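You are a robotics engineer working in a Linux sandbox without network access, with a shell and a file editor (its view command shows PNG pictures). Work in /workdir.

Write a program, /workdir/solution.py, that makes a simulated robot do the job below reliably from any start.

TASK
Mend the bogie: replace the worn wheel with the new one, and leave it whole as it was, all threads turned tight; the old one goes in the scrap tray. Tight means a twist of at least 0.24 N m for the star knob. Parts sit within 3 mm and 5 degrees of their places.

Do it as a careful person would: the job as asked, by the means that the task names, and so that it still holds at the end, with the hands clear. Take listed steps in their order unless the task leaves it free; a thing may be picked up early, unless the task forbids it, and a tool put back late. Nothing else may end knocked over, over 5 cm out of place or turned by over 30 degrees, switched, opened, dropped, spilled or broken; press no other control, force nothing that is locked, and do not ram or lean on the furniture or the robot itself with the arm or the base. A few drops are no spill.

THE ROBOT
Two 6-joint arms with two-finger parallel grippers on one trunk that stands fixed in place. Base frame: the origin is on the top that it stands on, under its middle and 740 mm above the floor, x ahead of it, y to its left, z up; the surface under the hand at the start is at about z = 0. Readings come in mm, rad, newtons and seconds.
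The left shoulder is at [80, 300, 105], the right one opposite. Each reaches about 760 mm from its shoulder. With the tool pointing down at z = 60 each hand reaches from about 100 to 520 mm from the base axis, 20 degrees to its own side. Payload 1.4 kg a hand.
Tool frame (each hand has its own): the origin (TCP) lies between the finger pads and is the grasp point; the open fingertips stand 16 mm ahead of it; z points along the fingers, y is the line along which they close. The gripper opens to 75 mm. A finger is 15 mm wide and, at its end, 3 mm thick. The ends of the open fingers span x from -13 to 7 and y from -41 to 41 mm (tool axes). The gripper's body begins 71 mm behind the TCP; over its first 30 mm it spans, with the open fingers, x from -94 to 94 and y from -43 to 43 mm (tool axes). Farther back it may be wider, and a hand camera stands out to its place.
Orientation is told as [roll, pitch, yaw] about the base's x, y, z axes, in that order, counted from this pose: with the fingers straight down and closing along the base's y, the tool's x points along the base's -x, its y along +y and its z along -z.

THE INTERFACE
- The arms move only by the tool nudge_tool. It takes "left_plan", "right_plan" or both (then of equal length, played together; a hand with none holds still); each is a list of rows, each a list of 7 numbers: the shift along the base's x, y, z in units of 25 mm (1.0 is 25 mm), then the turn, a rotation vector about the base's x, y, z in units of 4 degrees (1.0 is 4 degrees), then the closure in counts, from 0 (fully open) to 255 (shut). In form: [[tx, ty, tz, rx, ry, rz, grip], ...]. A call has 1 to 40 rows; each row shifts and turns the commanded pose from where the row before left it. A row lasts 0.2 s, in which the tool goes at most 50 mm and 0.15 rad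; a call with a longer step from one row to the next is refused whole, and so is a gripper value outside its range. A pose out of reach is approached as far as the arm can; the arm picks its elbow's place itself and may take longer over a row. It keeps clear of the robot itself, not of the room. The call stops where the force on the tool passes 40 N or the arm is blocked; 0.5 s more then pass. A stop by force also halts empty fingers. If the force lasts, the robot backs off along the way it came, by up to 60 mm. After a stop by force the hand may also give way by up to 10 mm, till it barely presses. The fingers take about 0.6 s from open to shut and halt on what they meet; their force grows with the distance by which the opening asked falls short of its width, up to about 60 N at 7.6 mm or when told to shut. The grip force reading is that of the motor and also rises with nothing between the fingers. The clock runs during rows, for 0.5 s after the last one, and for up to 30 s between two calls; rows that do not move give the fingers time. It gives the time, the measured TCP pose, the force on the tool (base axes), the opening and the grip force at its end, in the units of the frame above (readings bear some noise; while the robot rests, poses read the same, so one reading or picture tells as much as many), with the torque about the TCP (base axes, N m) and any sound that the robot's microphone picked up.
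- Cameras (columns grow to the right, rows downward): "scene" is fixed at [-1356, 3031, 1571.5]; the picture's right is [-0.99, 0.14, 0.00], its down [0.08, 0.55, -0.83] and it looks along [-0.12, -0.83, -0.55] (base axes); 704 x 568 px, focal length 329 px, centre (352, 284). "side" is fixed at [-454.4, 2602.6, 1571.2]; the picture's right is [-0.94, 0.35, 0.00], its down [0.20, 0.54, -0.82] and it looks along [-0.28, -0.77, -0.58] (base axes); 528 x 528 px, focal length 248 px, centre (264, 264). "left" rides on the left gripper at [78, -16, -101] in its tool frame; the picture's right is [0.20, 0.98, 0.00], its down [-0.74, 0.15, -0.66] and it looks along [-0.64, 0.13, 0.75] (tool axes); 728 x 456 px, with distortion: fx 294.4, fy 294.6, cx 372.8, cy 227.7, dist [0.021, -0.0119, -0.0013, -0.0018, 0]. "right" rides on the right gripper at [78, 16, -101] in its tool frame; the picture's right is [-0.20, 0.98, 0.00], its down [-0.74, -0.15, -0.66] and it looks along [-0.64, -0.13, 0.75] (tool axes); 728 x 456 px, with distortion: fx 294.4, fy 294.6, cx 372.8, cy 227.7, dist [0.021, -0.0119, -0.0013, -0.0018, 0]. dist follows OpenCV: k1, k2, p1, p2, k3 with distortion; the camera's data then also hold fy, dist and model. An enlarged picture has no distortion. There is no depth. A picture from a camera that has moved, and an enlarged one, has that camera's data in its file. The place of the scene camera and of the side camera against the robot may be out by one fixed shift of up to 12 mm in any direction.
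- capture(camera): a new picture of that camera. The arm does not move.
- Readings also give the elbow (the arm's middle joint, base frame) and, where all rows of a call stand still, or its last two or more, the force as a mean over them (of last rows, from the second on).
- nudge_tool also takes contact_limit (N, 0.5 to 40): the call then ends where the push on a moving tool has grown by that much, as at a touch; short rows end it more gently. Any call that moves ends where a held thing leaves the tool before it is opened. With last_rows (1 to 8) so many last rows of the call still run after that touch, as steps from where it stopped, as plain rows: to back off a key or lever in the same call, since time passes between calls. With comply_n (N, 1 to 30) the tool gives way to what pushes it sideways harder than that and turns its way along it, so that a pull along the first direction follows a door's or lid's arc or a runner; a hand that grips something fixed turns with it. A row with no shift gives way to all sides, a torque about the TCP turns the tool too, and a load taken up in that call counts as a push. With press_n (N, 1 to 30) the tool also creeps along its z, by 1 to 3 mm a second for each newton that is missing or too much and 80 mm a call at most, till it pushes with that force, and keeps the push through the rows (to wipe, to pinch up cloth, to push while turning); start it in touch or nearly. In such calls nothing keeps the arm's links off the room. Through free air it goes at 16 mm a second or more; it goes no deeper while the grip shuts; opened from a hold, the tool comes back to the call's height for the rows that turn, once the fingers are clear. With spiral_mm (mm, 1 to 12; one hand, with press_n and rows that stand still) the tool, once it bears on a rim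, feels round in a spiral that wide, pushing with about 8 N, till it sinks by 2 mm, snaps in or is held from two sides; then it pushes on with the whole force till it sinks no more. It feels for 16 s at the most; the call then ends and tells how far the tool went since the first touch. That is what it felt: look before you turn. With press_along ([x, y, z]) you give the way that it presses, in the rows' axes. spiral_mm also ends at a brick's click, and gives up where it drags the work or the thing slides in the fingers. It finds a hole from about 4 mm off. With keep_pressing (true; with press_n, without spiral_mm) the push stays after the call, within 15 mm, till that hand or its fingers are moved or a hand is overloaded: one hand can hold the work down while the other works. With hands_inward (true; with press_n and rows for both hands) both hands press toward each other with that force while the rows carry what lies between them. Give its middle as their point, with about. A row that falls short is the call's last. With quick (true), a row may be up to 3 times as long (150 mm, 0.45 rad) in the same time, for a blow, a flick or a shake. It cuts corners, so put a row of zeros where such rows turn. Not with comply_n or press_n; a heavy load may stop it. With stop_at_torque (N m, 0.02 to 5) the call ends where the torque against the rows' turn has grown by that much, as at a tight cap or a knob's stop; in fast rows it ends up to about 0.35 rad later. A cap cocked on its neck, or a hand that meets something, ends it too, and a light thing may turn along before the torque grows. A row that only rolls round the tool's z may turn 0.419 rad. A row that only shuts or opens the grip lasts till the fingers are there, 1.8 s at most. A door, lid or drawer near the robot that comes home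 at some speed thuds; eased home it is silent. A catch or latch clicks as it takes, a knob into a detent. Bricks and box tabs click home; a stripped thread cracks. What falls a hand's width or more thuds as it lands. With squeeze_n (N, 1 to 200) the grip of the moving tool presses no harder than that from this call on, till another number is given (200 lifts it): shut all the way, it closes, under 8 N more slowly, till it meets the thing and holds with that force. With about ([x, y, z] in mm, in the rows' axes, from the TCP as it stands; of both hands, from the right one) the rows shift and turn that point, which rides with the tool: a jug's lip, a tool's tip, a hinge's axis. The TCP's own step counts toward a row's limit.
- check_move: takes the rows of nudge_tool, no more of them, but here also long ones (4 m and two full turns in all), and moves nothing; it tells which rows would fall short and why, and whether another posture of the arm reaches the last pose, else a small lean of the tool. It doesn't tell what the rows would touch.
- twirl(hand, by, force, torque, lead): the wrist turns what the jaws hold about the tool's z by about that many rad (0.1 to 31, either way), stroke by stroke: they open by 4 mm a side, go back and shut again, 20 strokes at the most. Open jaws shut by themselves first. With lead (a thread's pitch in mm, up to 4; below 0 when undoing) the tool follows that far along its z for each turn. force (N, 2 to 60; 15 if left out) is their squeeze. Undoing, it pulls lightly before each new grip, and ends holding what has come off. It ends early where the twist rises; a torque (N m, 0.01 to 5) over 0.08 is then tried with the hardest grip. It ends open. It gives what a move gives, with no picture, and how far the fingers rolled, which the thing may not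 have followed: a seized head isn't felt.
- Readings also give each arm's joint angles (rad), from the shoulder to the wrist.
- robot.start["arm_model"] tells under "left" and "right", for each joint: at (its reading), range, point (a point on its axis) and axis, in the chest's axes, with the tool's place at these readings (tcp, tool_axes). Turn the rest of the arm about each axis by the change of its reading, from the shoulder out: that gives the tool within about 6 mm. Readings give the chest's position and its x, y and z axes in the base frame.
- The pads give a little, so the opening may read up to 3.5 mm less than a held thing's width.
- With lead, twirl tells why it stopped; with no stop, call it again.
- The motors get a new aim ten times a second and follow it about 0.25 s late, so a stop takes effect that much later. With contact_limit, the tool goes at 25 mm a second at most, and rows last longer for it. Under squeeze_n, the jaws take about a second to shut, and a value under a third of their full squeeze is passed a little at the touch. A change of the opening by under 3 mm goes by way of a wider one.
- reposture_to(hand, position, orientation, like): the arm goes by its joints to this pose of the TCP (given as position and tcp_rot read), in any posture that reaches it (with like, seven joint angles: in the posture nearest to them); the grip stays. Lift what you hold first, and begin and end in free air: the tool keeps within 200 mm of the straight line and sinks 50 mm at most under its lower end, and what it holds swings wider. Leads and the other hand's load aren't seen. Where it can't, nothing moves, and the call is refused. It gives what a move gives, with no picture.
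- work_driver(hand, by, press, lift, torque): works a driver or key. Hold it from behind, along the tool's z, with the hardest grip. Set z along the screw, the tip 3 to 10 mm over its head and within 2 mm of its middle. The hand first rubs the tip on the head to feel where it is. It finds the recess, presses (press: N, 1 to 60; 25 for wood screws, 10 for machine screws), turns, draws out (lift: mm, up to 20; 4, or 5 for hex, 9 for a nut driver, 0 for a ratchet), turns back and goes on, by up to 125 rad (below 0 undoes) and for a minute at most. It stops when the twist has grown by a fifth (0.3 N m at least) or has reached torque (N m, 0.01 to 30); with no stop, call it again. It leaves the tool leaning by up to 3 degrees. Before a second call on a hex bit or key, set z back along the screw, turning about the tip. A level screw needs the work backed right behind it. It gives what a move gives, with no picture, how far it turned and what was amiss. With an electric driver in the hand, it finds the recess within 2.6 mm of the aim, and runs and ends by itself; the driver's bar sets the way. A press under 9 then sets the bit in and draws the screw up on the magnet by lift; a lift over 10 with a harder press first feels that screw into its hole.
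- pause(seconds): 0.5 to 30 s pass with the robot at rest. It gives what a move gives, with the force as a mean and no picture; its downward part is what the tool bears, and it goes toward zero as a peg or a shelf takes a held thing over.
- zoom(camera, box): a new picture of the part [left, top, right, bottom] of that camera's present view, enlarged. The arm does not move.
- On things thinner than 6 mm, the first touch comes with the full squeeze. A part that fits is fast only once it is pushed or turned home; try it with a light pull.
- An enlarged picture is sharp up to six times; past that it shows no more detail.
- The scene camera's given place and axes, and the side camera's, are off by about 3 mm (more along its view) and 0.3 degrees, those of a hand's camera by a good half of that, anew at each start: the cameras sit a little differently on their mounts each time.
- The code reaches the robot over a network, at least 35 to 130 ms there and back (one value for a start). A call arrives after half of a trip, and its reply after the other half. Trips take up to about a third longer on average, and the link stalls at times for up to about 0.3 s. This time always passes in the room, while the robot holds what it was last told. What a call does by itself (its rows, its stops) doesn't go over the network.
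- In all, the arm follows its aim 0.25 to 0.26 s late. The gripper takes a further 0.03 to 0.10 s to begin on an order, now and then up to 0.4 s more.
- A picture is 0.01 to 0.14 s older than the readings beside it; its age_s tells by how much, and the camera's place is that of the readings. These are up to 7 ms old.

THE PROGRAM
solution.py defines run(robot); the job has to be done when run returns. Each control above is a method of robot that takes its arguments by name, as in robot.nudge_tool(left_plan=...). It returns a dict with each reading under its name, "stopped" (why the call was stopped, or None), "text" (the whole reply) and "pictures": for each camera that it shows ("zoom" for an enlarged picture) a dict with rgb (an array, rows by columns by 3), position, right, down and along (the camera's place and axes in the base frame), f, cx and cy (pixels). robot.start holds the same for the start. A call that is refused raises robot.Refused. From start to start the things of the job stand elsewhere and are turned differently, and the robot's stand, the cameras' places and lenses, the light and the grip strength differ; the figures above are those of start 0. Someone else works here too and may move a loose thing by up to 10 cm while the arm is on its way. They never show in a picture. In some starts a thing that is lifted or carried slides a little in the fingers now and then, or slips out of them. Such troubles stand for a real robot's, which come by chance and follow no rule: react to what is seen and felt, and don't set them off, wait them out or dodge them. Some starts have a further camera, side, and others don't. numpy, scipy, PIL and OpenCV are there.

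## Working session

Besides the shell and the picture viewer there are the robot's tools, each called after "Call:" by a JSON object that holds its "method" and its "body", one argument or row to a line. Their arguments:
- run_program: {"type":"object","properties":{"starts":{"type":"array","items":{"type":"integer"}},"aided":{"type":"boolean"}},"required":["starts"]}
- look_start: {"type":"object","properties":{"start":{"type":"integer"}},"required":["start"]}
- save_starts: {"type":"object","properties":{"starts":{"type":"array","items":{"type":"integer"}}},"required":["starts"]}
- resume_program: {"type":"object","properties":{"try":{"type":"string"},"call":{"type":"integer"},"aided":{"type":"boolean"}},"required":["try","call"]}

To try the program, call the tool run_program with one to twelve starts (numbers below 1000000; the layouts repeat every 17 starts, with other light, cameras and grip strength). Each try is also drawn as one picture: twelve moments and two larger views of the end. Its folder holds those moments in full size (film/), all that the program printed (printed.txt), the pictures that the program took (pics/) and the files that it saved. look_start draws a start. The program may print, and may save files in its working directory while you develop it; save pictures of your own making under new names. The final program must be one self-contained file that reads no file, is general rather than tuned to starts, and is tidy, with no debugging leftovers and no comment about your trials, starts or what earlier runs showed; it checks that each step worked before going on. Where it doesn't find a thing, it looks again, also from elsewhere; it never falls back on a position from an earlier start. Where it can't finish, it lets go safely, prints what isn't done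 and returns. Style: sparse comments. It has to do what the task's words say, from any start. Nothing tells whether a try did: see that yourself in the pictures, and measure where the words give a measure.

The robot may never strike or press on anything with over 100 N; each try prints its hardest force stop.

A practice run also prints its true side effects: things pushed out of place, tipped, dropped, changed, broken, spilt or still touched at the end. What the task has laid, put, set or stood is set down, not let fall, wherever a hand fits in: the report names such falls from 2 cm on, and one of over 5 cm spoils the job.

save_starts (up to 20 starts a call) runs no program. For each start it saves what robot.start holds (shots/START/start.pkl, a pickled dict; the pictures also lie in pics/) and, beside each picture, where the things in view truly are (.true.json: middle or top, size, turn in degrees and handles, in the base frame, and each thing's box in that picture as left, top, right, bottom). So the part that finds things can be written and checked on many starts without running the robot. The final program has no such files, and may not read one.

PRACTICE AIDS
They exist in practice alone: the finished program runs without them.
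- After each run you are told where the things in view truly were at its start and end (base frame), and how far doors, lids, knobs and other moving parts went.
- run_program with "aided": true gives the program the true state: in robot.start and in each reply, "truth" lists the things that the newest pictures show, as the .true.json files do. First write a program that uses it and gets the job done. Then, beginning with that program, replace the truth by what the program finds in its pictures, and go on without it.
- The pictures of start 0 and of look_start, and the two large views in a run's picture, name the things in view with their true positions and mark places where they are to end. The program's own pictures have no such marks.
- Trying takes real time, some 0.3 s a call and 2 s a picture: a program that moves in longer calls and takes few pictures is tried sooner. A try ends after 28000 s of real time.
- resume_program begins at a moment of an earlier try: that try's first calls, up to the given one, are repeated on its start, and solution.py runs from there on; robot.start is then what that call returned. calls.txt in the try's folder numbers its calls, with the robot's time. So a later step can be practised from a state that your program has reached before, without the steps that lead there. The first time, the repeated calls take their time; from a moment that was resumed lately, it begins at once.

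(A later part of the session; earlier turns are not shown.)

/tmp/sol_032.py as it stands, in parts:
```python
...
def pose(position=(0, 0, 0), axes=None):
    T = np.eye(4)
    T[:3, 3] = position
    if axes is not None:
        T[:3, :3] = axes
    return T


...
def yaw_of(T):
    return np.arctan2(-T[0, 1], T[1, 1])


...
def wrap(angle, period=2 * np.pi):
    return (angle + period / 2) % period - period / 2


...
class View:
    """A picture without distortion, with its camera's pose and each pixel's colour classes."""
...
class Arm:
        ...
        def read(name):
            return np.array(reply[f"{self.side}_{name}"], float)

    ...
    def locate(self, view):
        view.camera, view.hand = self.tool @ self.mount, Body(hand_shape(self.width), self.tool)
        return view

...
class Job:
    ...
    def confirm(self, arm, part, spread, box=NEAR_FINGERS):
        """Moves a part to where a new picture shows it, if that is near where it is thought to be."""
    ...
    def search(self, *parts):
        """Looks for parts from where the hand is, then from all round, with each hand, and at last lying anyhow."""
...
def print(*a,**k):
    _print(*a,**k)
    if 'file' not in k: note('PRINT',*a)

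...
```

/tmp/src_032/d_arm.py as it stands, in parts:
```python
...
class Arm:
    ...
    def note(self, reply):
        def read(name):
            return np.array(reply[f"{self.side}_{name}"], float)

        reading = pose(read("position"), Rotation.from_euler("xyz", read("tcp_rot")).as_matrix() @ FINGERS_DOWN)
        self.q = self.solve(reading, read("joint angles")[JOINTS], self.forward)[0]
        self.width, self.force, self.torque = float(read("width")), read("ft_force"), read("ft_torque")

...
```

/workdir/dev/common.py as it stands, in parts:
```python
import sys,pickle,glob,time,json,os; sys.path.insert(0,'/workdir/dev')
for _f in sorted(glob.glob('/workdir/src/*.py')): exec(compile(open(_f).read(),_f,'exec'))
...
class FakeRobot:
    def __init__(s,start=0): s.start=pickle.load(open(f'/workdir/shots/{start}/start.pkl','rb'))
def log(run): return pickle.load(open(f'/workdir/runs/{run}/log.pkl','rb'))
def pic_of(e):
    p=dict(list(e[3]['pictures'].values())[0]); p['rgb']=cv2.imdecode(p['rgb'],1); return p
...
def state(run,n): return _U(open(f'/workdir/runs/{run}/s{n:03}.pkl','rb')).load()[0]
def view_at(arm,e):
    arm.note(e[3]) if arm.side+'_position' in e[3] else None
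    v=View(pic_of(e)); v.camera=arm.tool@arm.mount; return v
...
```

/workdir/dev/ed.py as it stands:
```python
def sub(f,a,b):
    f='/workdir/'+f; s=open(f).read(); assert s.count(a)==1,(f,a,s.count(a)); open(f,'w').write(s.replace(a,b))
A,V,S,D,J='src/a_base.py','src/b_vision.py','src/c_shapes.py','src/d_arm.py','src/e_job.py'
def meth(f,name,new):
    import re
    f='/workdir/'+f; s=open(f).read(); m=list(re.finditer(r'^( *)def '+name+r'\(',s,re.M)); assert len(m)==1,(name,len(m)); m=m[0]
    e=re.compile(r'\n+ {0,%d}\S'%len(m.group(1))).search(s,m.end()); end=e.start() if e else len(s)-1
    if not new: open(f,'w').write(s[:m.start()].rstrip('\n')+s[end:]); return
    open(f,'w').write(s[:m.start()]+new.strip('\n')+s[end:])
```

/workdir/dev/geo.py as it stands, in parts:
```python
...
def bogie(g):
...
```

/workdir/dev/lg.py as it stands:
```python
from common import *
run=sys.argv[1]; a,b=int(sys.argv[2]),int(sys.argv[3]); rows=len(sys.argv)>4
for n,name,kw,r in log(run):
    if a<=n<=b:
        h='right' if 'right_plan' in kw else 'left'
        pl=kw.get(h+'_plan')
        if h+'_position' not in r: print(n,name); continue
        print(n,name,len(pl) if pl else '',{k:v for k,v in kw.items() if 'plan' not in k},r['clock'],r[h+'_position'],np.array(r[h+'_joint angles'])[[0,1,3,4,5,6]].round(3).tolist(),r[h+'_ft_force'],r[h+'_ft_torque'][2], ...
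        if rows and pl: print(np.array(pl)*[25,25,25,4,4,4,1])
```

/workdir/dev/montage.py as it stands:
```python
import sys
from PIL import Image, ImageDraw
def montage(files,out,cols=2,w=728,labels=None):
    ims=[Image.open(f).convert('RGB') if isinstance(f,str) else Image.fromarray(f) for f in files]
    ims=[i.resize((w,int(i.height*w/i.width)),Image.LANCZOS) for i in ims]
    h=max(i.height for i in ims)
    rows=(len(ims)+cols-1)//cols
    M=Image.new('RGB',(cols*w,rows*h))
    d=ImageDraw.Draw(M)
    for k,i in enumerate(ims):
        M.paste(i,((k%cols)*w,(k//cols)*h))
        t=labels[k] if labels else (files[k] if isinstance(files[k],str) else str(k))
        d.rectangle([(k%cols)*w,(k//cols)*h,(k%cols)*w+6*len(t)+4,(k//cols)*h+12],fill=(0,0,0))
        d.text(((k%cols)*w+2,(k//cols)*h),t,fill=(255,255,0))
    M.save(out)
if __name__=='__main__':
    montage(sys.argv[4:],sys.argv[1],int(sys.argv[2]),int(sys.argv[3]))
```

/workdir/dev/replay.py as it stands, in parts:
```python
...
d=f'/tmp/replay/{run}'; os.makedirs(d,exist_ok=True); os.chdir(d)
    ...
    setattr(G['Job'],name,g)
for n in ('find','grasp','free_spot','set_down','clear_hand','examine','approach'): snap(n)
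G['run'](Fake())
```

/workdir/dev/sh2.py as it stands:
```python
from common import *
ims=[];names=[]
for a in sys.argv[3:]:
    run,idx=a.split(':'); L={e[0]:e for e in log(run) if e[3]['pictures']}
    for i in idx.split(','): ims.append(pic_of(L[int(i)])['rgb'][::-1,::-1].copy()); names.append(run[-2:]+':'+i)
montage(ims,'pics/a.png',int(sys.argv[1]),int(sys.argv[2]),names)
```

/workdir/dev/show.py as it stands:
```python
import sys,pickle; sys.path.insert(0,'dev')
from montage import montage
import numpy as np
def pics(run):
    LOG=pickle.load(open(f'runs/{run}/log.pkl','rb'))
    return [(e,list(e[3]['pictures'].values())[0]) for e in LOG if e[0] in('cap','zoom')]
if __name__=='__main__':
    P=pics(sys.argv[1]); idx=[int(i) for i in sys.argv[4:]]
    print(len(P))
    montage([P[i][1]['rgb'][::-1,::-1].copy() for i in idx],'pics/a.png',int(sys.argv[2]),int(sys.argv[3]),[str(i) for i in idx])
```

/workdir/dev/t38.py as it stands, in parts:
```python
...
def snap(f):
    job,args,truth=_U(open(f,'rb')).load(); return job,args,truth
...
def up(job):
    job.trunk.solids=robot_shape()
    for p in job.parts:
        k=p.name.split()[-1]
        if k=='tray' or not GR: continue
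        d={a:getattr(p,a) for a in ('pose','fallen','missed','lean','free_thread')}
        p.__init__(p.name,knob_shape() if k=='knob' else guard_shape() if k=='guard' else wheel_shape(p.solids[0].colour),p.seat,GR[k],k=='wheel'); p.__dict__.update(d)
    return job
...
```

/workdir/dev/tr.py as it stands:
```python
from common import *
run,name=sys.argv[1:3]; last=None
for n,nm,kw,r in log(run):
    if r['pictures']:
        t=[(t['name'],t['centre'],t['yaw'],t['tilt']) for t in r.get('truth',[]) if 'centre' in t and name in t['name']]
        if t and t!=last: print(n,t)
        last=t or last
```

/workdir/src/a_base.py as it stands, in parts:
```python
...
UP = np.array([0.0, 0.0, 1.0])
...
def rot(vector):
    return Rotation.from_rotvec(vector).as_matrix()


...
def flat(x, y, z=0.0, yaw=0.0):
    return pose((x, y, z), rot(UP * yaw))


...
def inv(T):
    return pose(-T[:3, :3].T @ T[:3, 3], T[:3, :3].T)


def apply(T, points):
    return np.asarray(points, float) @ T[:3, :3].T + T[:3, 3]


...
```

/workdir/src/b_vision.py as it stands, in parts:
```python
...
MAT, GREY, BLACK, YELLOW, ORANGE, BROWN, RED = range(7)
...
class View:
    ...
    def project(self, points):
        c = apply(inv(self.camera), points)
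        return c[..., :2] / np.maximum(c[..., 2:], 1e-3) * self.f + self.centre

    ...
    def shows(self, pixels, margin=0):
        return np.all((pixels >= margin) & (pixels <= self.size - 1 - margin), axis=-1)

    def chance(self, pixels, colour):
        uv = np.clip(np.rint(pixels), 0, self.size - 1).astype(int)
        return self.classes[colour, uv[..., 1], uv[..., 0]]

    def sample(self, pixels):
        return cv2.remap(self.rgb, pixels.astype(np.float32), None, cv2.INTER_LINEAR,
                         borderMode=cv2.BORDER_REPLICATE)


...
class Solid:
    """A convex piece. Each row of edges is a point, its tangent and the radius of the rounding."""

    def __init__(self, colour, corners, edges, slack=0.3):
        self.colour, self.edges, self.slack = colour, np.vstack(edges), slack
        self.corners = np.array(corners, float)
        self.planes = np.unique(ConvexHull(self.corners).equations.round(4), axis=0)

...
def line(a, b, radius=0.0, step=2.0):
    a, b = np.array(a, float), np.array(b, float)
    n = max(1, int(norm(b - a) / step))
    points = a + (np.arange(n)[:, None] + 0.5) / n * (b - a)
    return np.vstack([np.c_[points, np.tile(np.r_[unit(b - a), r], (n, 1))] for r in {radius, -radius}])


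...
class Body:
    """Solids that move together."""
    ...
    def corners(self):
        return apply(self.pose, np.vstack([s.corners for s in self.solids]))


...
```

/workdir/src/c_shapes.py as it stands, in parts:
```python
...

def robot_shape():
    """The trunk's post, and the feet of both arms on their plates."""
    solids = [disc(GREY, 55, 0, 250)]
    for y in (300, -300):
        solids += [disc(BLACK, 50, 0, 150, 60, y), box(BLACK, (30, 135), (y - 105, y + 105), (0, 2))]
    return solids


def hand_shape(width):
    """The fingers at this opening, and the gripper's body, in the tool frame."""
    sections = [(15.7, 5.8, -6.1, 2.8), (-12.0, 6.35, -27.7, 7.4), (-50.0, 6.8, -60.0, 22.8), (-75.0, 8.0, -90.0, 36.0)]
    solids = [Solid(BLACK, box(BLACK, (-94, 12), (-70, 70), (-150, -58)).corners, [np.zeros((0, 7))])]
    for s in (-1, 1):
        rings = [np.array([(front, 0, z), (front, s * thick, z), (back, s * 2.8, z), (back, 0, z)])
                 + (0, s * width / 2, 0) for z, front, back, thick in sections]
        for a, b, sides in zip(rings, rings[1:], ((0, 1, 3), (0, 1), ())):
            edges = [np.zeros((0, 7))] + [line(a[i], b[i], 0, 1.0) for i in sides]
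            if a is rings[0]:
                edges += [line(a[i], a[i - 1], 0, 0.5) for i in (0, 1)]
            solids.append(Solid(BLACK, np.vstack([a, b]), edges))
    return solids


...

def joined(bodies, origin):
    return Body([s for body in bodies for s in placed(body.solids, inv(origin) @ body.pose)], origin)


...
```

View /workdir/pics/a.png

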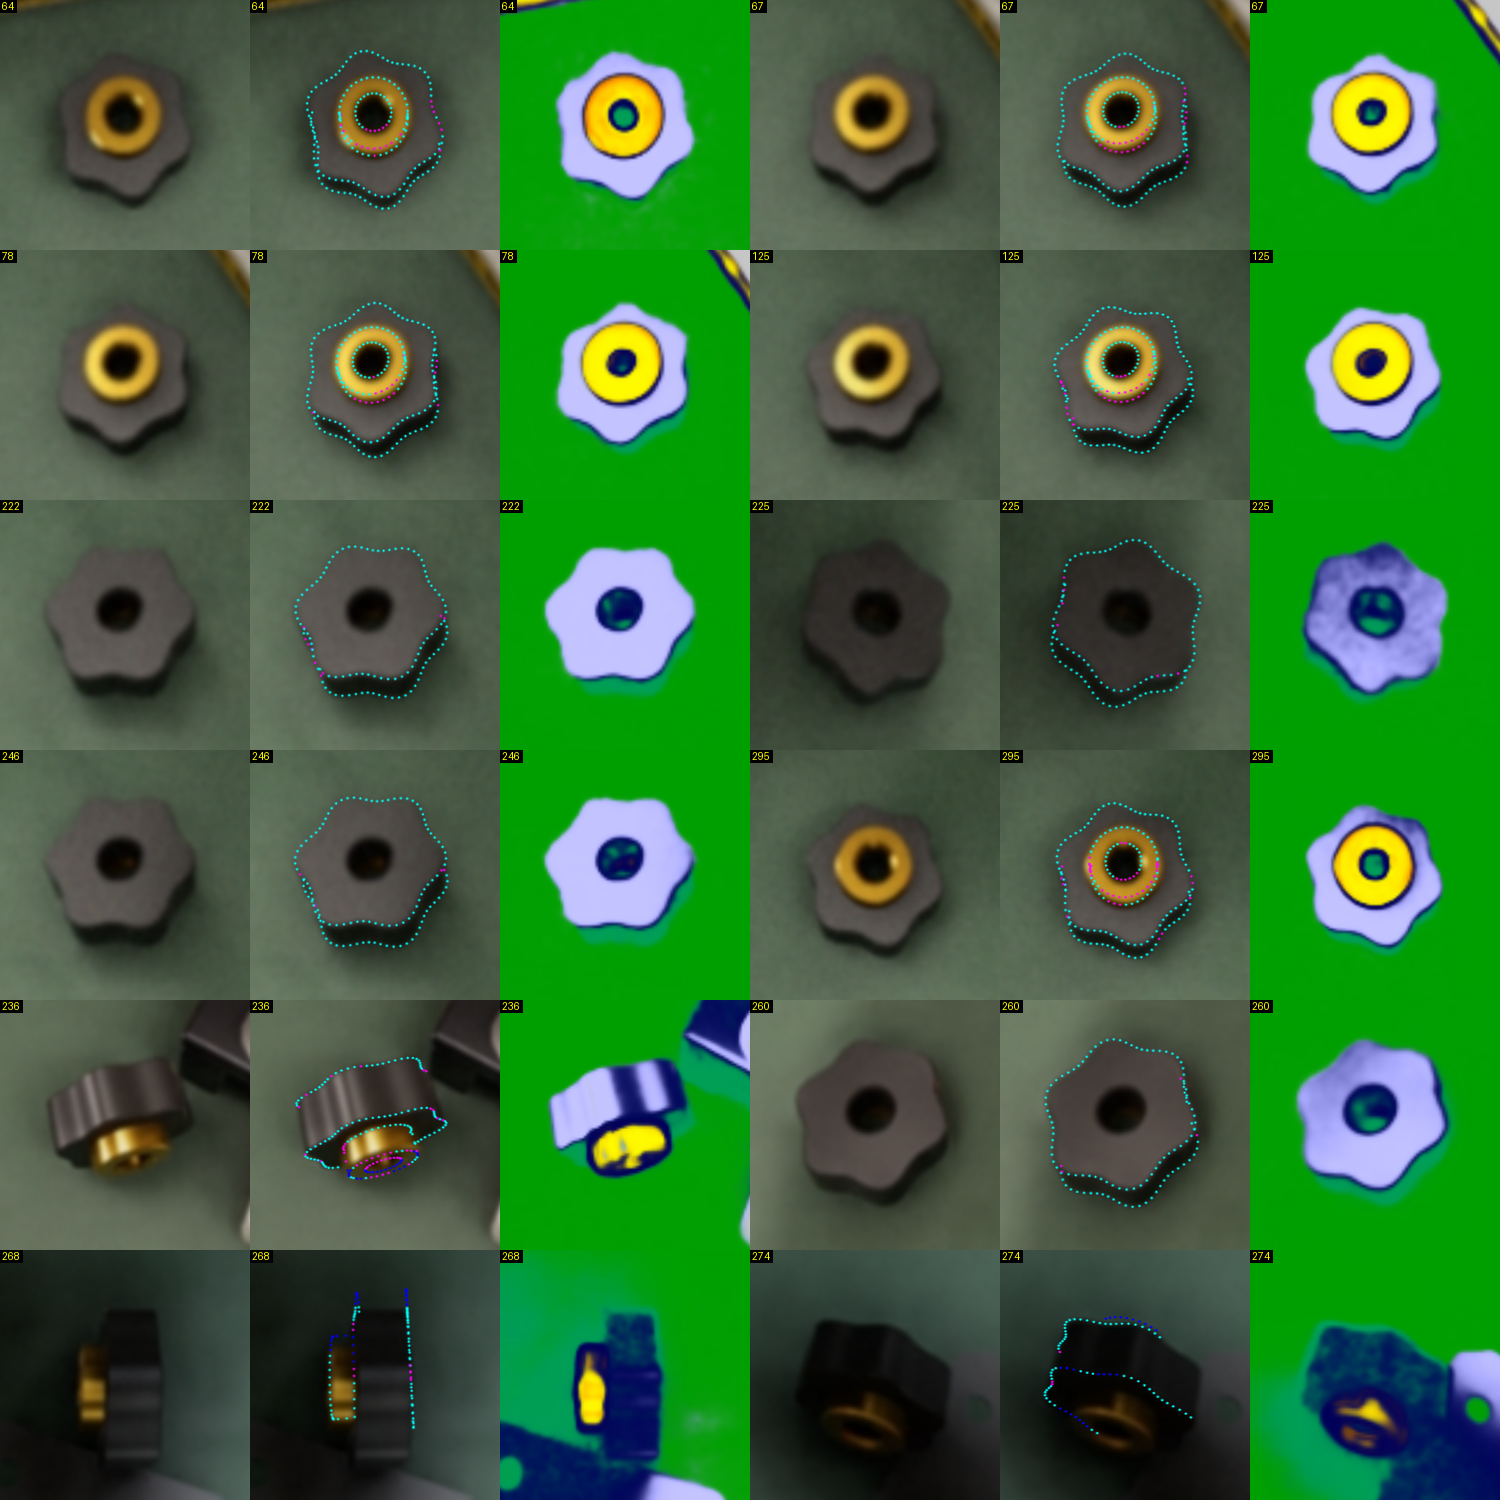

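```bash
cd /workdir; export OMP_NUM_THREADS=1; sed -i "s/'examine','approach'): snap/'examine','approach','confirm'): snap/" dev/replay.py; (python3 dev/replay.py /tmp/sol_032.py 032_start63 >/dev/null; python3 dev/replay.py /tmp/sol_032.py 032_start55 > /dev/null) & (python3 dev/replay.py /tmp/sol_032.py 032_start64 >/dev/null;  python3 dev/replay.py /tmp/sol_032.py 032_start70 >/dev/null) ; wait
cat > dev/t40.py <<'EOF'
# compare confirm (new code) with the logged trace
from t38 import *
import re
_b=common.best_fit; SC=[0]
def bf(*a): r=_b(*a); SC[0]=r[1]; return r
common.best_fit=bf
_t=common.track; SH=[]
def tk(*a): r=_t(*a); SH.append(r); return r
common.track=tk
for run in sys.argv[1:]:
    L={e[0]:e for e in log(run) if e[3]['pictures']}; T=open(f'runs/{run}/trace.txt').read()
    for f in sorted(glob.glob(f'/tmp/replay/{run}/confirm_*.pkl')):
        n=int(f.split('_')[-2])+1; job,args,truth=snap(f); up(job); arm,part=args[:2]
        arm.picture=lambda box=None: arm.locate(View(pic_of(L[n])))
        SH.clear(); ok=job.confirm(*args)
        m=re.search(rf'^{n}   confirm .* (True|False) \(([\d.]+),.*?\) \[(.*?)\] yaw (\S+)',T,re.M); l=re.search(rf'^{n} look . \w+ (\S+)',T,re.M)
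        print(run[-2:],n,part.name.ljust(11),'held' if arm.held else '    ','bogie',l[1],round(SH[0],2),'| score',m[2],round(SC[0],2),'' if ok else 'NO',(part.pose[:3,3]-np.array(m[3].split(),float)).round(1),round(np.degrees(wrap(yaw_of(part.pose)-np.radians(float(m[4])))),1) if part is job.guard else '')
EOF
python3 dev/t40.py 032_start63 032_start70 > /tmp/a.txt & python3 dev/t40.py 032_start64 > /tmp/b.txt; wait; cat /tmp/a.txt /tmp/b.txt
```

```text
63 18 right knob       bogie 0.86 0.91 | score 0.83 0.85  [ 0.  0. -0.] 
63 40 right knob  held bogie 0.79 0.79 | score 0.87 0.87  [ 0.1  0.3 -0.3] 
63 43 right knob  held bogie 0.62 0.71 | score 0.78 0.68  [ 0.4 -0.2 -0.4] 
63 46 right knob       bogie 0.78 0.8 | score 0.8 0.74  [ 0.   0.1 -0. ] 
63 48 left knob        bogie 0.59 0.63 | score 0.86 0.85  [ 0. -0.  0.] 
63 70 left knob   held bogie 0.81 0.82 | score 0.82 0.75  [-0.  0. -0.] 
63 73 left knob   held bogie 0.5 0.5 | score 0.67 0.62  [ 0.  -0.2 -0.1] 
63 76 left knob        bogie 0.62 0.61 | score 0.75 0.71  [-0.   0.1  0.2] 
63 79 guard            bogie 0.78 0.83 | score 0.95 0.95  [-0. -0. -0.] 0.0
63 84 guard       held bogie 0.8 0.88 | score 0.94 0.94  [ 0.  0. -0.] -0.0
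63 87 guard       held bogie 0.0 0.0 | score 0.88 0.88  [ 0. -0.  0.] -0.1
63 90 guard            bogie 0.0 0.67 | score 0.93 0.93  [1.  1.2 0.2] 0.1
63 93 worn wheel       bogie 0.82 0.84 | score 0.65 0.58  [-0.  0. -0.] 
63 98 worn wheel  held bogie 0.82 0.83 | score 0.63 0.6  [ 0.1 -0.  -0. ] 
63 110 worn wheel       bogie 0.85 0.88 | score 0.62 0.6  [ 0.1 -0.1 -0.5] 
63 115 worn wheel  held bogie 0.89 0.9 | score 0.56 0.54  [ 0.3  0.  -0.7] 
63 118 worn wheel  held bogie 0.6 0.68 | score 0.52 0.51  [-0.5  0.1  0.3] 
63 121 worn wheel       bogie 0.45 0.54 | score 0.62 0.63  [-1.1  1.4 -0.9] 
63 124 worn wheel       bogie 0.53 0.74 | score 0.69 0.7  [-0.1  0.   0. ] 
63 129 worn wheel  held bogie 0.0 0.0 | score 0.62 0.62  [-0.  0.  0.] 
63 141 worn wheel       bogie 0.77 0.77 | score 0.57 0.62  [-0. -0.  0.] 
63 146 worn wheel  held bogie 0.65 0.65 | score 0.67 0.68  [-0.  -0.   0.1] 
63 149 scrap tray  held bogie 0.0 0.0 | score 0.73 0.71  [-0. -0.  0.] 
63 151 worn wheel  held bogie 0.0 0.0 | score 0.56 0.61  [ 0. -0. -0.] 
63 154 worn wheel       bogie 0.0 0.0 | score 0.49 0.78  [0.1 0.  0. ] 
63 167 new wheel        bogie 0.0 0.0 | score 0.83 0.86  [-0.   0.1 -0. ] 
63 172 new wheel   held bogie 0.0 0.0 | score 0.85 0.86  [-0.  -0.1 -0. ] 
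63 175 new wheel   held bogie 0.0 0.0 | score 0.78 0.79  [-0.1 -0.1  0.2] 
63 178 new wheel        bogie 0.42 0.38 | score 0.8 0.84  [ 0. -0. -0.] 
63 182 new wheel        bogie 0.0 0.0 | score 0.82 0.86  [0. 0. 0.] 
63 187 new wheel   held bogie 0.0 0.0 | score 0.74 0.69  [-0.1  0.2  0.2] 
63 191 new wheel   held bogie 0.85 0.85 | score 0.89 0.84  [ 0.   0.  -0.1] 
63 193 new wheel   held bogie 0.86 0.87 | score 0.88 0.84  [ 0.  0. -0.] 
63 196 new wheel   held bogie 0.85 0.88 | score 0.87 0.82  [ 0. -0. -0.] 
63 199 new wheel   held bogie 0.86 0.93 | score 0.87 0.8  [ 0. -0. -0.] 
63 204 new wheel   held bogie 0.86 0.9 | score 0.85 0.79  [-0.  0. -0.] 
63 208 new wheel        bogie 0.81 0.83 | score 0.88 0.8  [ 0.1  0.  -0. ] 
63 211 guard            bogie 0.37 0.44 | score 0.91 0.92  [-0.  0.  0.] 0.0
63 216 guard       held bogie 0.67 0.67 | score 0.88 0.88  [-0.  0.  0.] -0.0
63 228 guard            bogie 0.71 0.72 | score 0.97 0.97  [ 0. -0.  0.] 0.0
63 234 guard       held bogie 0.59 0.6 | score 0.98 0.98  [-0. -0. -0.] -0.0
63 246 guard            bogie 0.75 0.8 | score 0.94 0.94  [-0.  -0.  -0.1] -2.1
63 251 guard       held bogie 0.65 0.67 | score 0.96 0.96  [-0. -0. -0.] 1.1
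63 254 guard       held bogie 0.0 0.0 | score 0.85 0.85  [ 0.  0. -0.] 0.0
63 257 guard            bogie 0.0 0.0 | score 0.28 0.28  [0. 0. 0.] -0.0
63 263 guard            bogie 0.55 0.55 | score 0.94 0.94  [ 0. -0.  0.] 0.0
63 268 guard       held bogie 0.52 0.55 | score 0.93 0.93  [0.1 0.3 0. ] 0.0
63 272 guard       held bogie 0.79 0.86 | score 0.94 0.93  [ 0. -0.  0.] -0.0
63 277 guard       held bogie 0.79 0.87 | score 0.94 0.94  [0. 0. 0.] 0.0
63 279 guard       held bogie 0.82 0.89 | score 0.94 0.94  [ 0.1 -0.  -0. ] 0.0
63 283 guard            bogie 0.77 0.82 | score 0.93 0.92  [ 0.1 -0.  -0.1] -0.0
63 286 left knob        bogie 0.78 0.83 | score 0.7 0.71  [0. 0. 0.] 
63 291 left knob   held bogie 0.41 0.43 | score 0.7 0.65  [-0.  0.  0.] 
63 295 left knob   held bogie 0.82 0.85 | score 0.86 0.82  [-0.  0. -0.] 
63 304 left knob   held bogie 0.81 0.83 | score 0.86 0.82  [-0.3  0.   0.2] 
63 320 left knob   held bogie 0.81 0.85 | score 0.84 0.81  [-0.  0. -0.] 
63 324 left knob        bogie 0.83 0.86 | score 0.75 0.75  [0.  0.1 0. ] 
63 327 right knob       bogie 0.91 0.88 | score 0.74 0.71  [-0.  -0.1  0.1] 
63 332 right knob  held bogie 0.66 0.7 | score 0.87 0.73  [-0.   0.   0.1] 
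63 336 right knob  held bogie 0.89 0.94 | score 0.9 0.85  [ 0. -0. -0.] 
63 339 right knob  held bogie 0.89 0.93 | score 0.92 0.87  [ 0. -0. -0.] 
63 343 right knob       bogie 0.88 0.92 | score 0.86 0.86  [ 0. -0. -0.] 
63 345 right knob       bogie 0.85 0.91 | score 0.84 0.84  [-0.  0. -0.] 
63 376 right knob       bogie 0.82 0.83 | score 0.77 0.74  [ 0.  -0.1 -0.2] 
63 378 left knob        bogie 0.73 0.75 | score 0.86 0.86  [ 0.1 -0.  -0.1] 
63 408 left knob        bogie 0.92 0.93 | score 0.55 0.57  [-0.2 -0.   0.2] 
70 30 right knob       bogie 0.81 0.85 | score 0.82 0.82  [ 0.1 -0.  -0. ] 
70 54 right knob  held bogie 0.77 0.81 | score 0.85 0.74  [-0.  -0.1 -0.2] 
70 57 right knob  held bogie 0.84 0.87 | score 0.85 0.7  [-0.1  0.  -0. ] 
70 60 right knob       bogie 0.58 0.68 | score 0.88 0.8  [-0. -0.  0.] 
70 62 left knob        bogie 0.93 0.92 | score 0.77 0.75  [ 0. -0.  0.] 
70 96 left knob   held bogie 0.72 0.78 | score 0.93 0.83  [-0.  -0.1 -0.1] 
70 99 left knob   held bogie 0.7 0.7 | score 0.89 0.73  [-0.2  0.   0.2] 
70 102 left knob        bogie 0.15 0.12 | score 0.66 0.62  [-0.1  0.   0.1] 
70 105 guard            bogie 0.79 0.82 | score 0.94 0.94  [-0. -0.  0.] -0.0
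70 110 guard       held bogie 0.83 0.9 | score 0.92 0.92  [-0.  0. -0.] -0.1
70 113 guard       held bogie 0.69 0.75 | score 0.89 0.89  [-0. -0.  0.] -0.0
70 116 guard            bogie 0.58 0.61 | score 0.87 0.87  [0.  0.1 0. ] 0.0
70 119 worn wheel       bogie 0.67 0.7 | score 0.7 0.66  [-0. -0. -0.] 
70 124 worn wheel  held bogie 0.86 0.87 | score 0.4 0.41  [ 0.5 -0.3 -0.1] 
64 36 right knob       bogie 0.89 0.91 | score 0.8 0.8  [-0.   0.  -0.1] 
64 60 right knob  held bogie 0.78 0.79 | score 0.86 0.87  [ 0.1  0.  -0. ] 
64 63 right knob  held bogie 0.92 1.0 | score 0.89 0.71  [-0.  0.  0.] 
64 66 right knob       bogie 0.96 0.96 | score 0.61 0.6  [-0.1  0.   0.1] 
64 68 left knob        bogie 0.82 0.82 | score 0.83 0.83  [ 0. -0.  0.] 
64 92 left knob   held bogie 0.85 0.85 | score 0.88 0.81  [-0. -0.  0.] 
64 95 left knob   held bogie 0.12 0.34 | score 0.67 0.63  [-0.  -0.1 -0.1] 
64 98 left knob        bogie 0.27 0.37 | score 0.65 0.66  [-0.   0.   0.2] 
64 101 guard            bogie 0.78 0.82 | score 0.87 0.87  [ 0.  -0.  -0.1] 0.1
64 106 guard       held bogie 0.8 0.89 | score 0.92 0.92  [ 0.  -0.  -0.1] 0.0
64 109 guard       held bogie 0.0 0.0 | score 0.82 0.82  [-0. -0. -0.] 0.0
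64 112 guard            bogie 0.0 0.0 | score 0.83 0.82  [-0. -0.  0.] 0.1
64 115 worn wheel       bogie 0.78 0.82 | score 0.65 0.61  [ 0.1  0.  -0.1] 
64 120 worn wheel  held bogie 0.81 0.86 | score 0.55 0.55  [ 0.   0.  -0.1] 
64 123 scrap tray  held bogie 0.0 0.0 | score 0.76 0.73  [ 0.  -0.  -0.1] 
64 125 worn wheel  held bogie 0.0 0.0 | score 0.54 0.63  [ 0.  0. -0.] 
64 128 worn wheel       bogie 0.0 0.0 | score 0.5 0.74  [0.1 0.1 0. ] 
64 131 new wheel        bogie 0.57 0.6 | score 0.82 0.85  [-0.  0. -0.] 
64 136 new wheel   held bogie 0.58 0.58 | score 0.75 0.63  [-0.  0.  0.] 
64 148 new wheel        bogie 0.67 0.66 | score 0.81 0.82  [0. 0. 0.] 
64 153 new wheel   held bogie 0.59 0.59 | score 0.77 0.68  [0. 0. 0.] 
64 164 new wheel        bogie 0.69 0.71 | score 0.82 0.84  [ 0. -0.  0.] 
64 169 new wheel   held bogie 0.6 0.63 | score 0.78 0.72  [-0. -0. -0.] 
64 173 new wheel   held bogie 0.89 0.93 | score 0.88 0.83  [ 0.1  0.  -0. ] 
64 175 new wheel   held bogie 0.87 0.92 | score 0.86 0.8  [ 0.  0. -0.] 
64 178 new wheel   held bogie 0.88 0.92 | score 0.86 0.79  [ 0.1  0.  -0. ] 
64 182 new wheel   held bogie 0.87 0.91 | score 0.84 0.81  [ 0.  0. -0.] 
64 190 new wheel   held bogie 0.87 0.91 | score 0.84 0.8  [-0.  0. -0.] 
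64 194 new wheel        bogie 0.84 0.89 | score 0.87 0.8  [ 0.1 -0.  -0. ] 
64 197 guard            bogie 0.0 0.0 | score 0.79 0.8  [ 0.1 -0.  -0. ] 0.0
64 202 guard       held bogie 0.0 0.0 | score 0.8 0.8  [-0. -0. -0.] -0.0
64 206 guard       held bogie 0.85 0.9 | score 0.86 0.88  [0. 0. 0.] -0.0
64 211 guard       held bogie 0.85 0.91 | score 0.84 0.83  [ 0. -0.  0.] -0.0
64 215 guard            bogie 0.78 0.83 | score 0.84 0.84  [-0.  0. -0.] -0.0
64 218 left knob        bogie 0.22 0.37 | score 0.72 0.7  [-0.  -0.1 -0. ] 
64 223 left knob   held bogie 0.1 0.25 | score 0.63 0.58  [ 0.1  0.  -0.1] 
```

```bash
cd /workdir; export OMP_NUM_THREADS=1; python3 dev/tr.py 032_start64 leaf | cut -c1-200 | head; python3 dev/tr.py 032_start57 leaf | cut -c1-200 | head; python3 - <<'EOF'
import sys; sys.path.insert(0,'dev')
from common import *
seen=set()
for r in sorted(glob.glob('runs/03[012]_*')+glob.glob('runs/029_*')):
    s=int(r.split('start')[1])
    if s%17 in seen: continue
    L=log(r[5:]); T={}
    for e in L:
        for t in e[3].get('truth',[]): T.setdefault(t['name'],t)
    seen.add(s%17)
    if len(seen)==1: print(T.keys()); print([t for n,t in T.items() if 'leaf' in n or 'bogie' in n])
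    print(s%17,[(t.get('centre'),t.get('size'),t.get('yaw'),t.get('tilt')) for n,t in T.items() if 'leaf' in n or 'guard' in n])
EOF
```

```text
3 [('leaflet', [494.0, 202.0, 133.0], -83.0, 0)]
236 [('leaflet', [580.0, 231.0, 133.0], -98.0, 0)]
242 [('leaflet', [583.0, 230.0, 133.0], -98.0, 0)]
3 [('leaflet', [575.0, 214.0, 133.0], -80.0, 0)]
55 [('leaflet', [617.0, 226.0, 133.0], -88.0, 0)]
dict_keys(['scrap tray', 'leaflet', 'wheel', 'wheel guard', 'star knob', 'worn wheel'])
[{'name': 'leaflet', 'centre': [495.0, 206.0, 133.0], 'size': [420.0, 193.0, 265.0], 'yaw': -106.0, 'tilt': 0, 'foot_top_z': [0.0, 265.0]}]
1 [([495.0, 206.0, 133.0], [420.0, 193.0, 265.0], -106.0, 0), ([259.0, 250.0, 65.0], [140.0, 26.0, 26.0], -90.0, 0)]
10 [([519.0, 17.0, 133.0], [420.0, 193.0, 265.0], -89.0, 0), ([259.0, 150.0, 65.0], [140.0, 26.0, 26.0], -90.0, 0)]
11 [([309.0, 250.0, 65.0], [140.0, 26.0, 26.0], -90.0, 0), ([570.0, 316.0, 133.0], [420.0, 193.0, 265.0], -103.0, 0)]
12 [([583.0, 262.0, 133.0], [420.0, 193.0, 265.0], -90.0, 0), ([309.0, 150.0, 65.0], [140.0, 26.0, 26.0], -90.0, 0)]
14 [([309.0, 250.0, 65.0], [140.0, 26.0, 26.0], -90.0, 0), ([577.0, 147.0, 133.0], [420.0, 193.0, 265.0], -74.0, 0)]
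2 [([400.0, 91.0, 65.0], [140.0, 26.0, 26.0], -180.0, 0), ([427.0, -123.0, 133.0], [420.0, 193.0, 265.0], -171.0, 0)]
6 [([575.0, 214.0, 133.0], [420.0, 193.0, 265.0], -80.0, 0), ([309.0, 150.0, 65.0], [140.0, 26.0, 26.0], -90.0, 0)]
7 [([309.0, 150.0, 65.0], [140.0, 26.0, 26.0], -90.0, 0), ([514.0, 141.0, 133.0], [420.0, 193.0, 265.0], -90.0, 0)]
15 [([570.0, 230.0, 133.0], [420.0, 193.0, 265.0], -101.0, 0), ([309.0, 200.0, 65.0], [140.0, 26.0, 26.0], -90.0, 0)]
3 [([309.0, 150.0, 65.0], [140.0, 26.0, 26.0], -90.0, 0), ([579.0, 105.0, 133.0], [420.0, 193.0, 265.0], -83.0, 0)]
5 [([259.0, 150.0, 65.0], [140.0, 26.0, 26.0], -90.0, 0), ([577.0, 137.0, 133.0], [420.0, 193.0, 265.0], -91.0, 0)]
8 [([360.0, 135.0, 65.0], [140.0, 26.0, 26.0], -135.0, 0), ([638.0, 0.0, 133.0], [420.0, 193.0, 265.0], -147.0, 0)]
9 [([259.0, 200.0, 65.0], [140.0, 26.0, 26.0], -90.0, 0), ([496.0, 166.0, 133.0], [420.0, 193.0, 265.0], -72.0, 0)]
13 [([494.0, 202.0, 133.0], [420.0, 193.0, 265.0], -83.0, 0), ([209.0, 150.0, 65.0], [140.0, 26.0, 26.0], -90.0, 0)]
4 [([309.0, 150.0, 65.0], [140.0, 26.0, 26.0], -90.0, 0), ([638.0, 241.0, 133.0], [420.0, 193.0, 265.0], -83.0, 0)]
```

```bash
cd /workdir; export OMP_NUM_THREADS=1; f(){ awk "\$1>=$2 && \$1<=$3" runs/032_start$1/trace.txt | grep -v ' look \|line_up\|turn ' | cut -c1-200; }; f 57 44 75; python3 dev/lg.py 032_start57 49 60; python3 dev/lg.py 032_start64 233 242; python3 dev/sh2.py 3 500 032_start64:5,233,236 032_start57:52,55 032_start70:132
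```

```text
46 PRINT DROPPED right knob 46 [272.  89.  89.] 0
46 PRINT Trying again: the right knob isn't in the fingers.
48   find right knob False (0.06, 0.32, 6) [272.5  88.9  48.1] yaw -144.4 tilt 0.4 [([262.0, 93.0, 9.0], 35.0, 180)] 16
50   find right knob False (0.4, 0.86, 6) [272.5  88.9  48.1] yaw -144.4 tilt 0.4 [([262.0, 93.0, 9.0], 35.0, 180)] 24
52   find right knob True (0.66, 1.0, 6) [743.5 326.2   1.9] yaw 167.0 tilt 14.1 [] 30
55   find right knob False (0.0, 0.0, 2) [743.5 326.2   1.9] yaw 167.0 tilt 14.1 [] 30
58   find right knob False (0.0, 0.0, 2) [743.5 326.2   1.9] yaw 167.0 tilt 14.1 [] 31
61   find right knob False (0.0, 0.0, 2) [743.5 326.2   1.9] yaw 167.0 tilt 14.1 [] 33
63   find right knob True (0.61, 0.91, 6) [254.3  91.3  18.9] yaw 32.6 tilt 179.2 [([262.0, 93.0, 9.0], 35.0, 180)] 42
66   find right knob True (0.45, 0.81, 6) [253.3  91.8  25.2] yaw 33.3 tilt 175.0 [([262.0, 93.0, 9.0], 35.0, 180)] 45
69   confirm right knob True (0.27, 0.36, 3) [253.   89.7  20. ] yaw 34.3 tilt 174.8 [([262.0, 93.0, 9.0], 35.0, 180)]
74   confirm right knob True (0.21, 0.33, 1) [254.2  89.   73.8] yaw 31.1 tilt 177.4 [([263.0, 93.0, 64.0], 35.0, 180)]
49 nudge_tool 10 {'quick': True} 140.1 [300.0, 152.6, 130.1] [0.539, 0.188, 1.595, 1.342, 1.543, -0.033] [-0.7, -0.9, -2.3] 0.02 48.3 
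50 capture
51 nudge_tool 14 {'quick': True} 151.7 [252.8, 267.5, 231.4] [0.15, -0.4, 1.712, 1.414, 1.539, -0.04] [0.4, -2.3, -1.5] 0.06 48.3 
52 capture
53 check_move
54 nudge_tool 23 {'quick': True} 163.8 [514.0, 334.7, 91.9] [-0.082, 0.901, 0.644, 1.477, 1.546, -0.026] [-5.9, -0.7, -1.4] -0.08 48.3 
55 capture
56 check_move
57 nudge_tool 12 {'quick': True} 167.9 [513.9, 332.9, 89.8] [-0.171, 0.826, 0.805, 1.464, 1.536, 1.082] [-7.0, -2.1, -0.5] -0.01 48.3 
58 capture
59 check_move
60 nudge_tool 16 {'quick': True} 173.3 [511.0, 331.2, 85.7] [0.01, 0.815, 0.831, 1.463, 1.545, -1.147] [-6.0, 0.4, -0.6] 0.01 48.3 
233 capture
234 check_move
235 nudge_tool 22 {'quick': True} 536.9 [496.2, 332.5, 97.3] [-0.089, 0.831, 0.752, 1.473, 1.548, 0.068] [-5.3, -1.5, 1.0] -0.11 47.5 
236 capture
237 check_move
238 nudge_tool 10 {'quick': True} 541.4 [503.2, 333.9, 84.6] [-0.178, 0.792, 0.887, 1.457, 1.545, 1.176] [-2.4, 0.4, -0.9] -0.02 47.5 
239 capture
240 check_move
241 nudge_tool 15 {'quick': True} 547.4 [493.7, 334.9, 91.5] [0.0, 0.787, 0.86, 1.496, 1.552, -1.054] [-3.6, 0.0, 0.7] 0.02 47.5 
242 capture
```

View /workdir/pics/a.png

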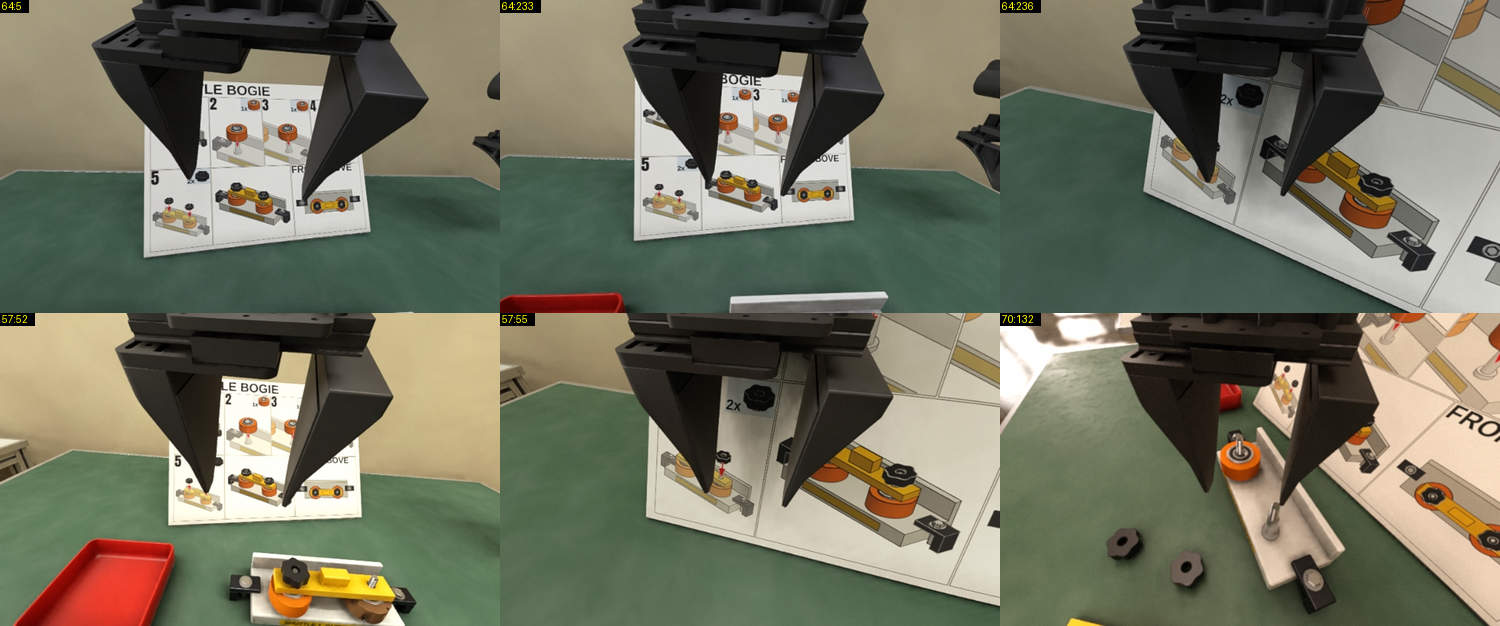

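```bash
cd /workdir; export OMP_NUM_THREADS=1
cat > /tmp/e.py <<'EOF'
import sys; sys.path.insert(0,'/workdir/dev')
from ed import *
sub(S,'''def robot_shape():''','''def leaflet_shape():
    """The leaning board, with its origin in the middle of its lower edge."""
    return [Solid(GREY, [(x, y, z) for x in (-210, 210) for y, z in ((0, 0), (135, 265), (193, 0))])]


def robot_shape():''')
sub(V,'''    def __init__(self, colour, corners, edges, slack=0.3):
        self.colour, self.edges, self.slack = colour, np.vstack(edges), slack''','''    def __init__(self, colour, corners, edges=(), slack=0.3):
        self.colour, self.edges, self.slack = colour, np.vstack([np.zeros((0, 7)), *edges]), slack''')
sub(S,"(-150, -58)).corners, [np.zeros((0, 7))])]","(-150, -58)).corners)]")
sub(S,"edges = [np.zeros((0, 7))] + [line(a[i]","edges = [line(a[i]")
sub(S,'''def joined(bodies, origin):''','''def find_leaflet(views, bogie):
    """The pose behind the bogie at which the pictures best show white paper with mat round it, and its score."""
    rim = [((x, 4, 8), (x, -12, 0)) for x in range(-195, 196, 30)]
    rim += [((s * 201, z / 2, z), (s * 219, z / 2, z)) for s in (-1, 1) for z in (10, 25, 40, 55)]
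    grid = product(range(-260, 261, 10), range(70, 350, 8), np.linspace(-0.6, 0.6, 31))
    x, y, yaw = np.array(list(grid)).T
    axes, origins = bogie[:3, :3] @ rot(UP * yaw[:, None]), apply(bogie, np.c_[x, y, 0 * x])
    scores = np.mean([np.max([view.share(origins + axes @ inside, GREY) * view.share(origins + axes @ outside, MAT)
                              for view in views], axis=0) for inside, outside in rim], axis=0)
    good = scores >= 0.95 * scores.max()
    return bogie @ flat(x[good].mean(), y[good].mean(), 0, yaw[good].mean()), scores.max()


def joined(bodies, origin):''')
sub(V,'''    def sample(self, pixels):''','''    def share(self, points, colour):
        """The chance that points are in the picture and have a colour there."""
        pixels = self.project(points)
        return self.shows(pixels) * self.chance(pixels, colour)

    def sample(self, pixels):''')
EOF
python3 /tmp/e.py
cat > dev/t41.py <<'EOF'
from common import *
seen=set(); ims=[]; names=[]
for r in sorted(glob.glob('runs/03[012]_*')+glob.glob('runs/029_*'))[::-1]:
    s=int(r.split('start')[1])
    if s%17 in seen: continue
    seen.add(s%17); L=log(r[5:]); T={}
    for e in L:
        for t in e[3].get('truth',[]): T.setdefault(t['name'],t)
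    job=state(r[5:],int(sorted(glob.glob(r+'/s*.pkl'))[0][-7:-4])); B=job.fixed[0].pose
    nf=int([l for l in open(r+'/trace.txt') if 'flaws' in l][0].split()[0])
    views=[]
    for e in L[:nf]:
        if 'left_position' in e[3]: job.arm.note(e[3])
        if e[1]=='capture': views.append(view_at(job.arm,e))
    t0=time.time(); P,sc=find_leaflet(views[-4:],B); dt=time.time()-t0
    g,l=T['wheel guard'],T['leaflet']; TB=flat(*g['centre'][:2],0,np.radians(g['yaw'])); TL=flat(*l['centre'][:2],0,np.radians(l['yaw']))
    d=inv(B@inv(TB)@TL)@P; print(s%17,len(views),round(sc,2),d[:2,3].round(),round(np.degrees(yaw_of(d)),1),(inv(B)@P)[:2,3].round(),round(dt,1))
    v=views[-4]; im=v.rgb.clip(0,255).astype('u1'); c=v.project(Body(leaflet_shape(),P).corners()).clip(-5000,5000).astype(int)
    cv2.polylines(im,[c[[0,1,4,3]]],True,(255,0,255),1); ims.append(im[::-1,::-1].copy()); names.append(str(s%17))
montage(ims,'pics/a.png',4,380,names)
EOF
python3 dev/t41.py
```

```text
2 4 0.81 [-12. -92.] -0.7 [-24. 121.] 1.1
15 4 0.99 [  5. -96.] 0.9 [-43. 165.] 1.1
14 4 0.99 [ -3. -98.] -1.7 [128. 173.] 1.1
13 9 0.91 [ -3. -98.] -0.9 [-43. 187.] 1.1
12 4 0.99 [ -0. -97.] -0.5 [-112.  177.] 1.1
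11 4 0.98 [  8. -96.] 1.5 [-80. 166.] 1.2
10 4 0.99 [ -0. -97.] -0.3 [134. 163.] 1.1
9 4 0.99 [ -2. -96.] -1.5 [ 62. 145.] 1.1
8 4 0.99 [   5. -100.] 0.8 [-117.  193.] 1.1
6 4 0.99 [ -3. -96.] -0.5 [-50. 171.] 1.1
5 4 0.99 [ -0. -98.] -0.8 [ 11. 220.] 1.2
4 4 0.99 [  3. -99.] 0.3 [-76. 231.] 1.1
7 4 0.99 [  1. -97.] -0.4 [ 10. 110.] 1.1
3 4 0.99 [ -2. -95.] -0.5 [ 55. 175.] 1.1
1 4 0.99 [  5. -96.] -0.5 [ 22. 145.] 1.1
```

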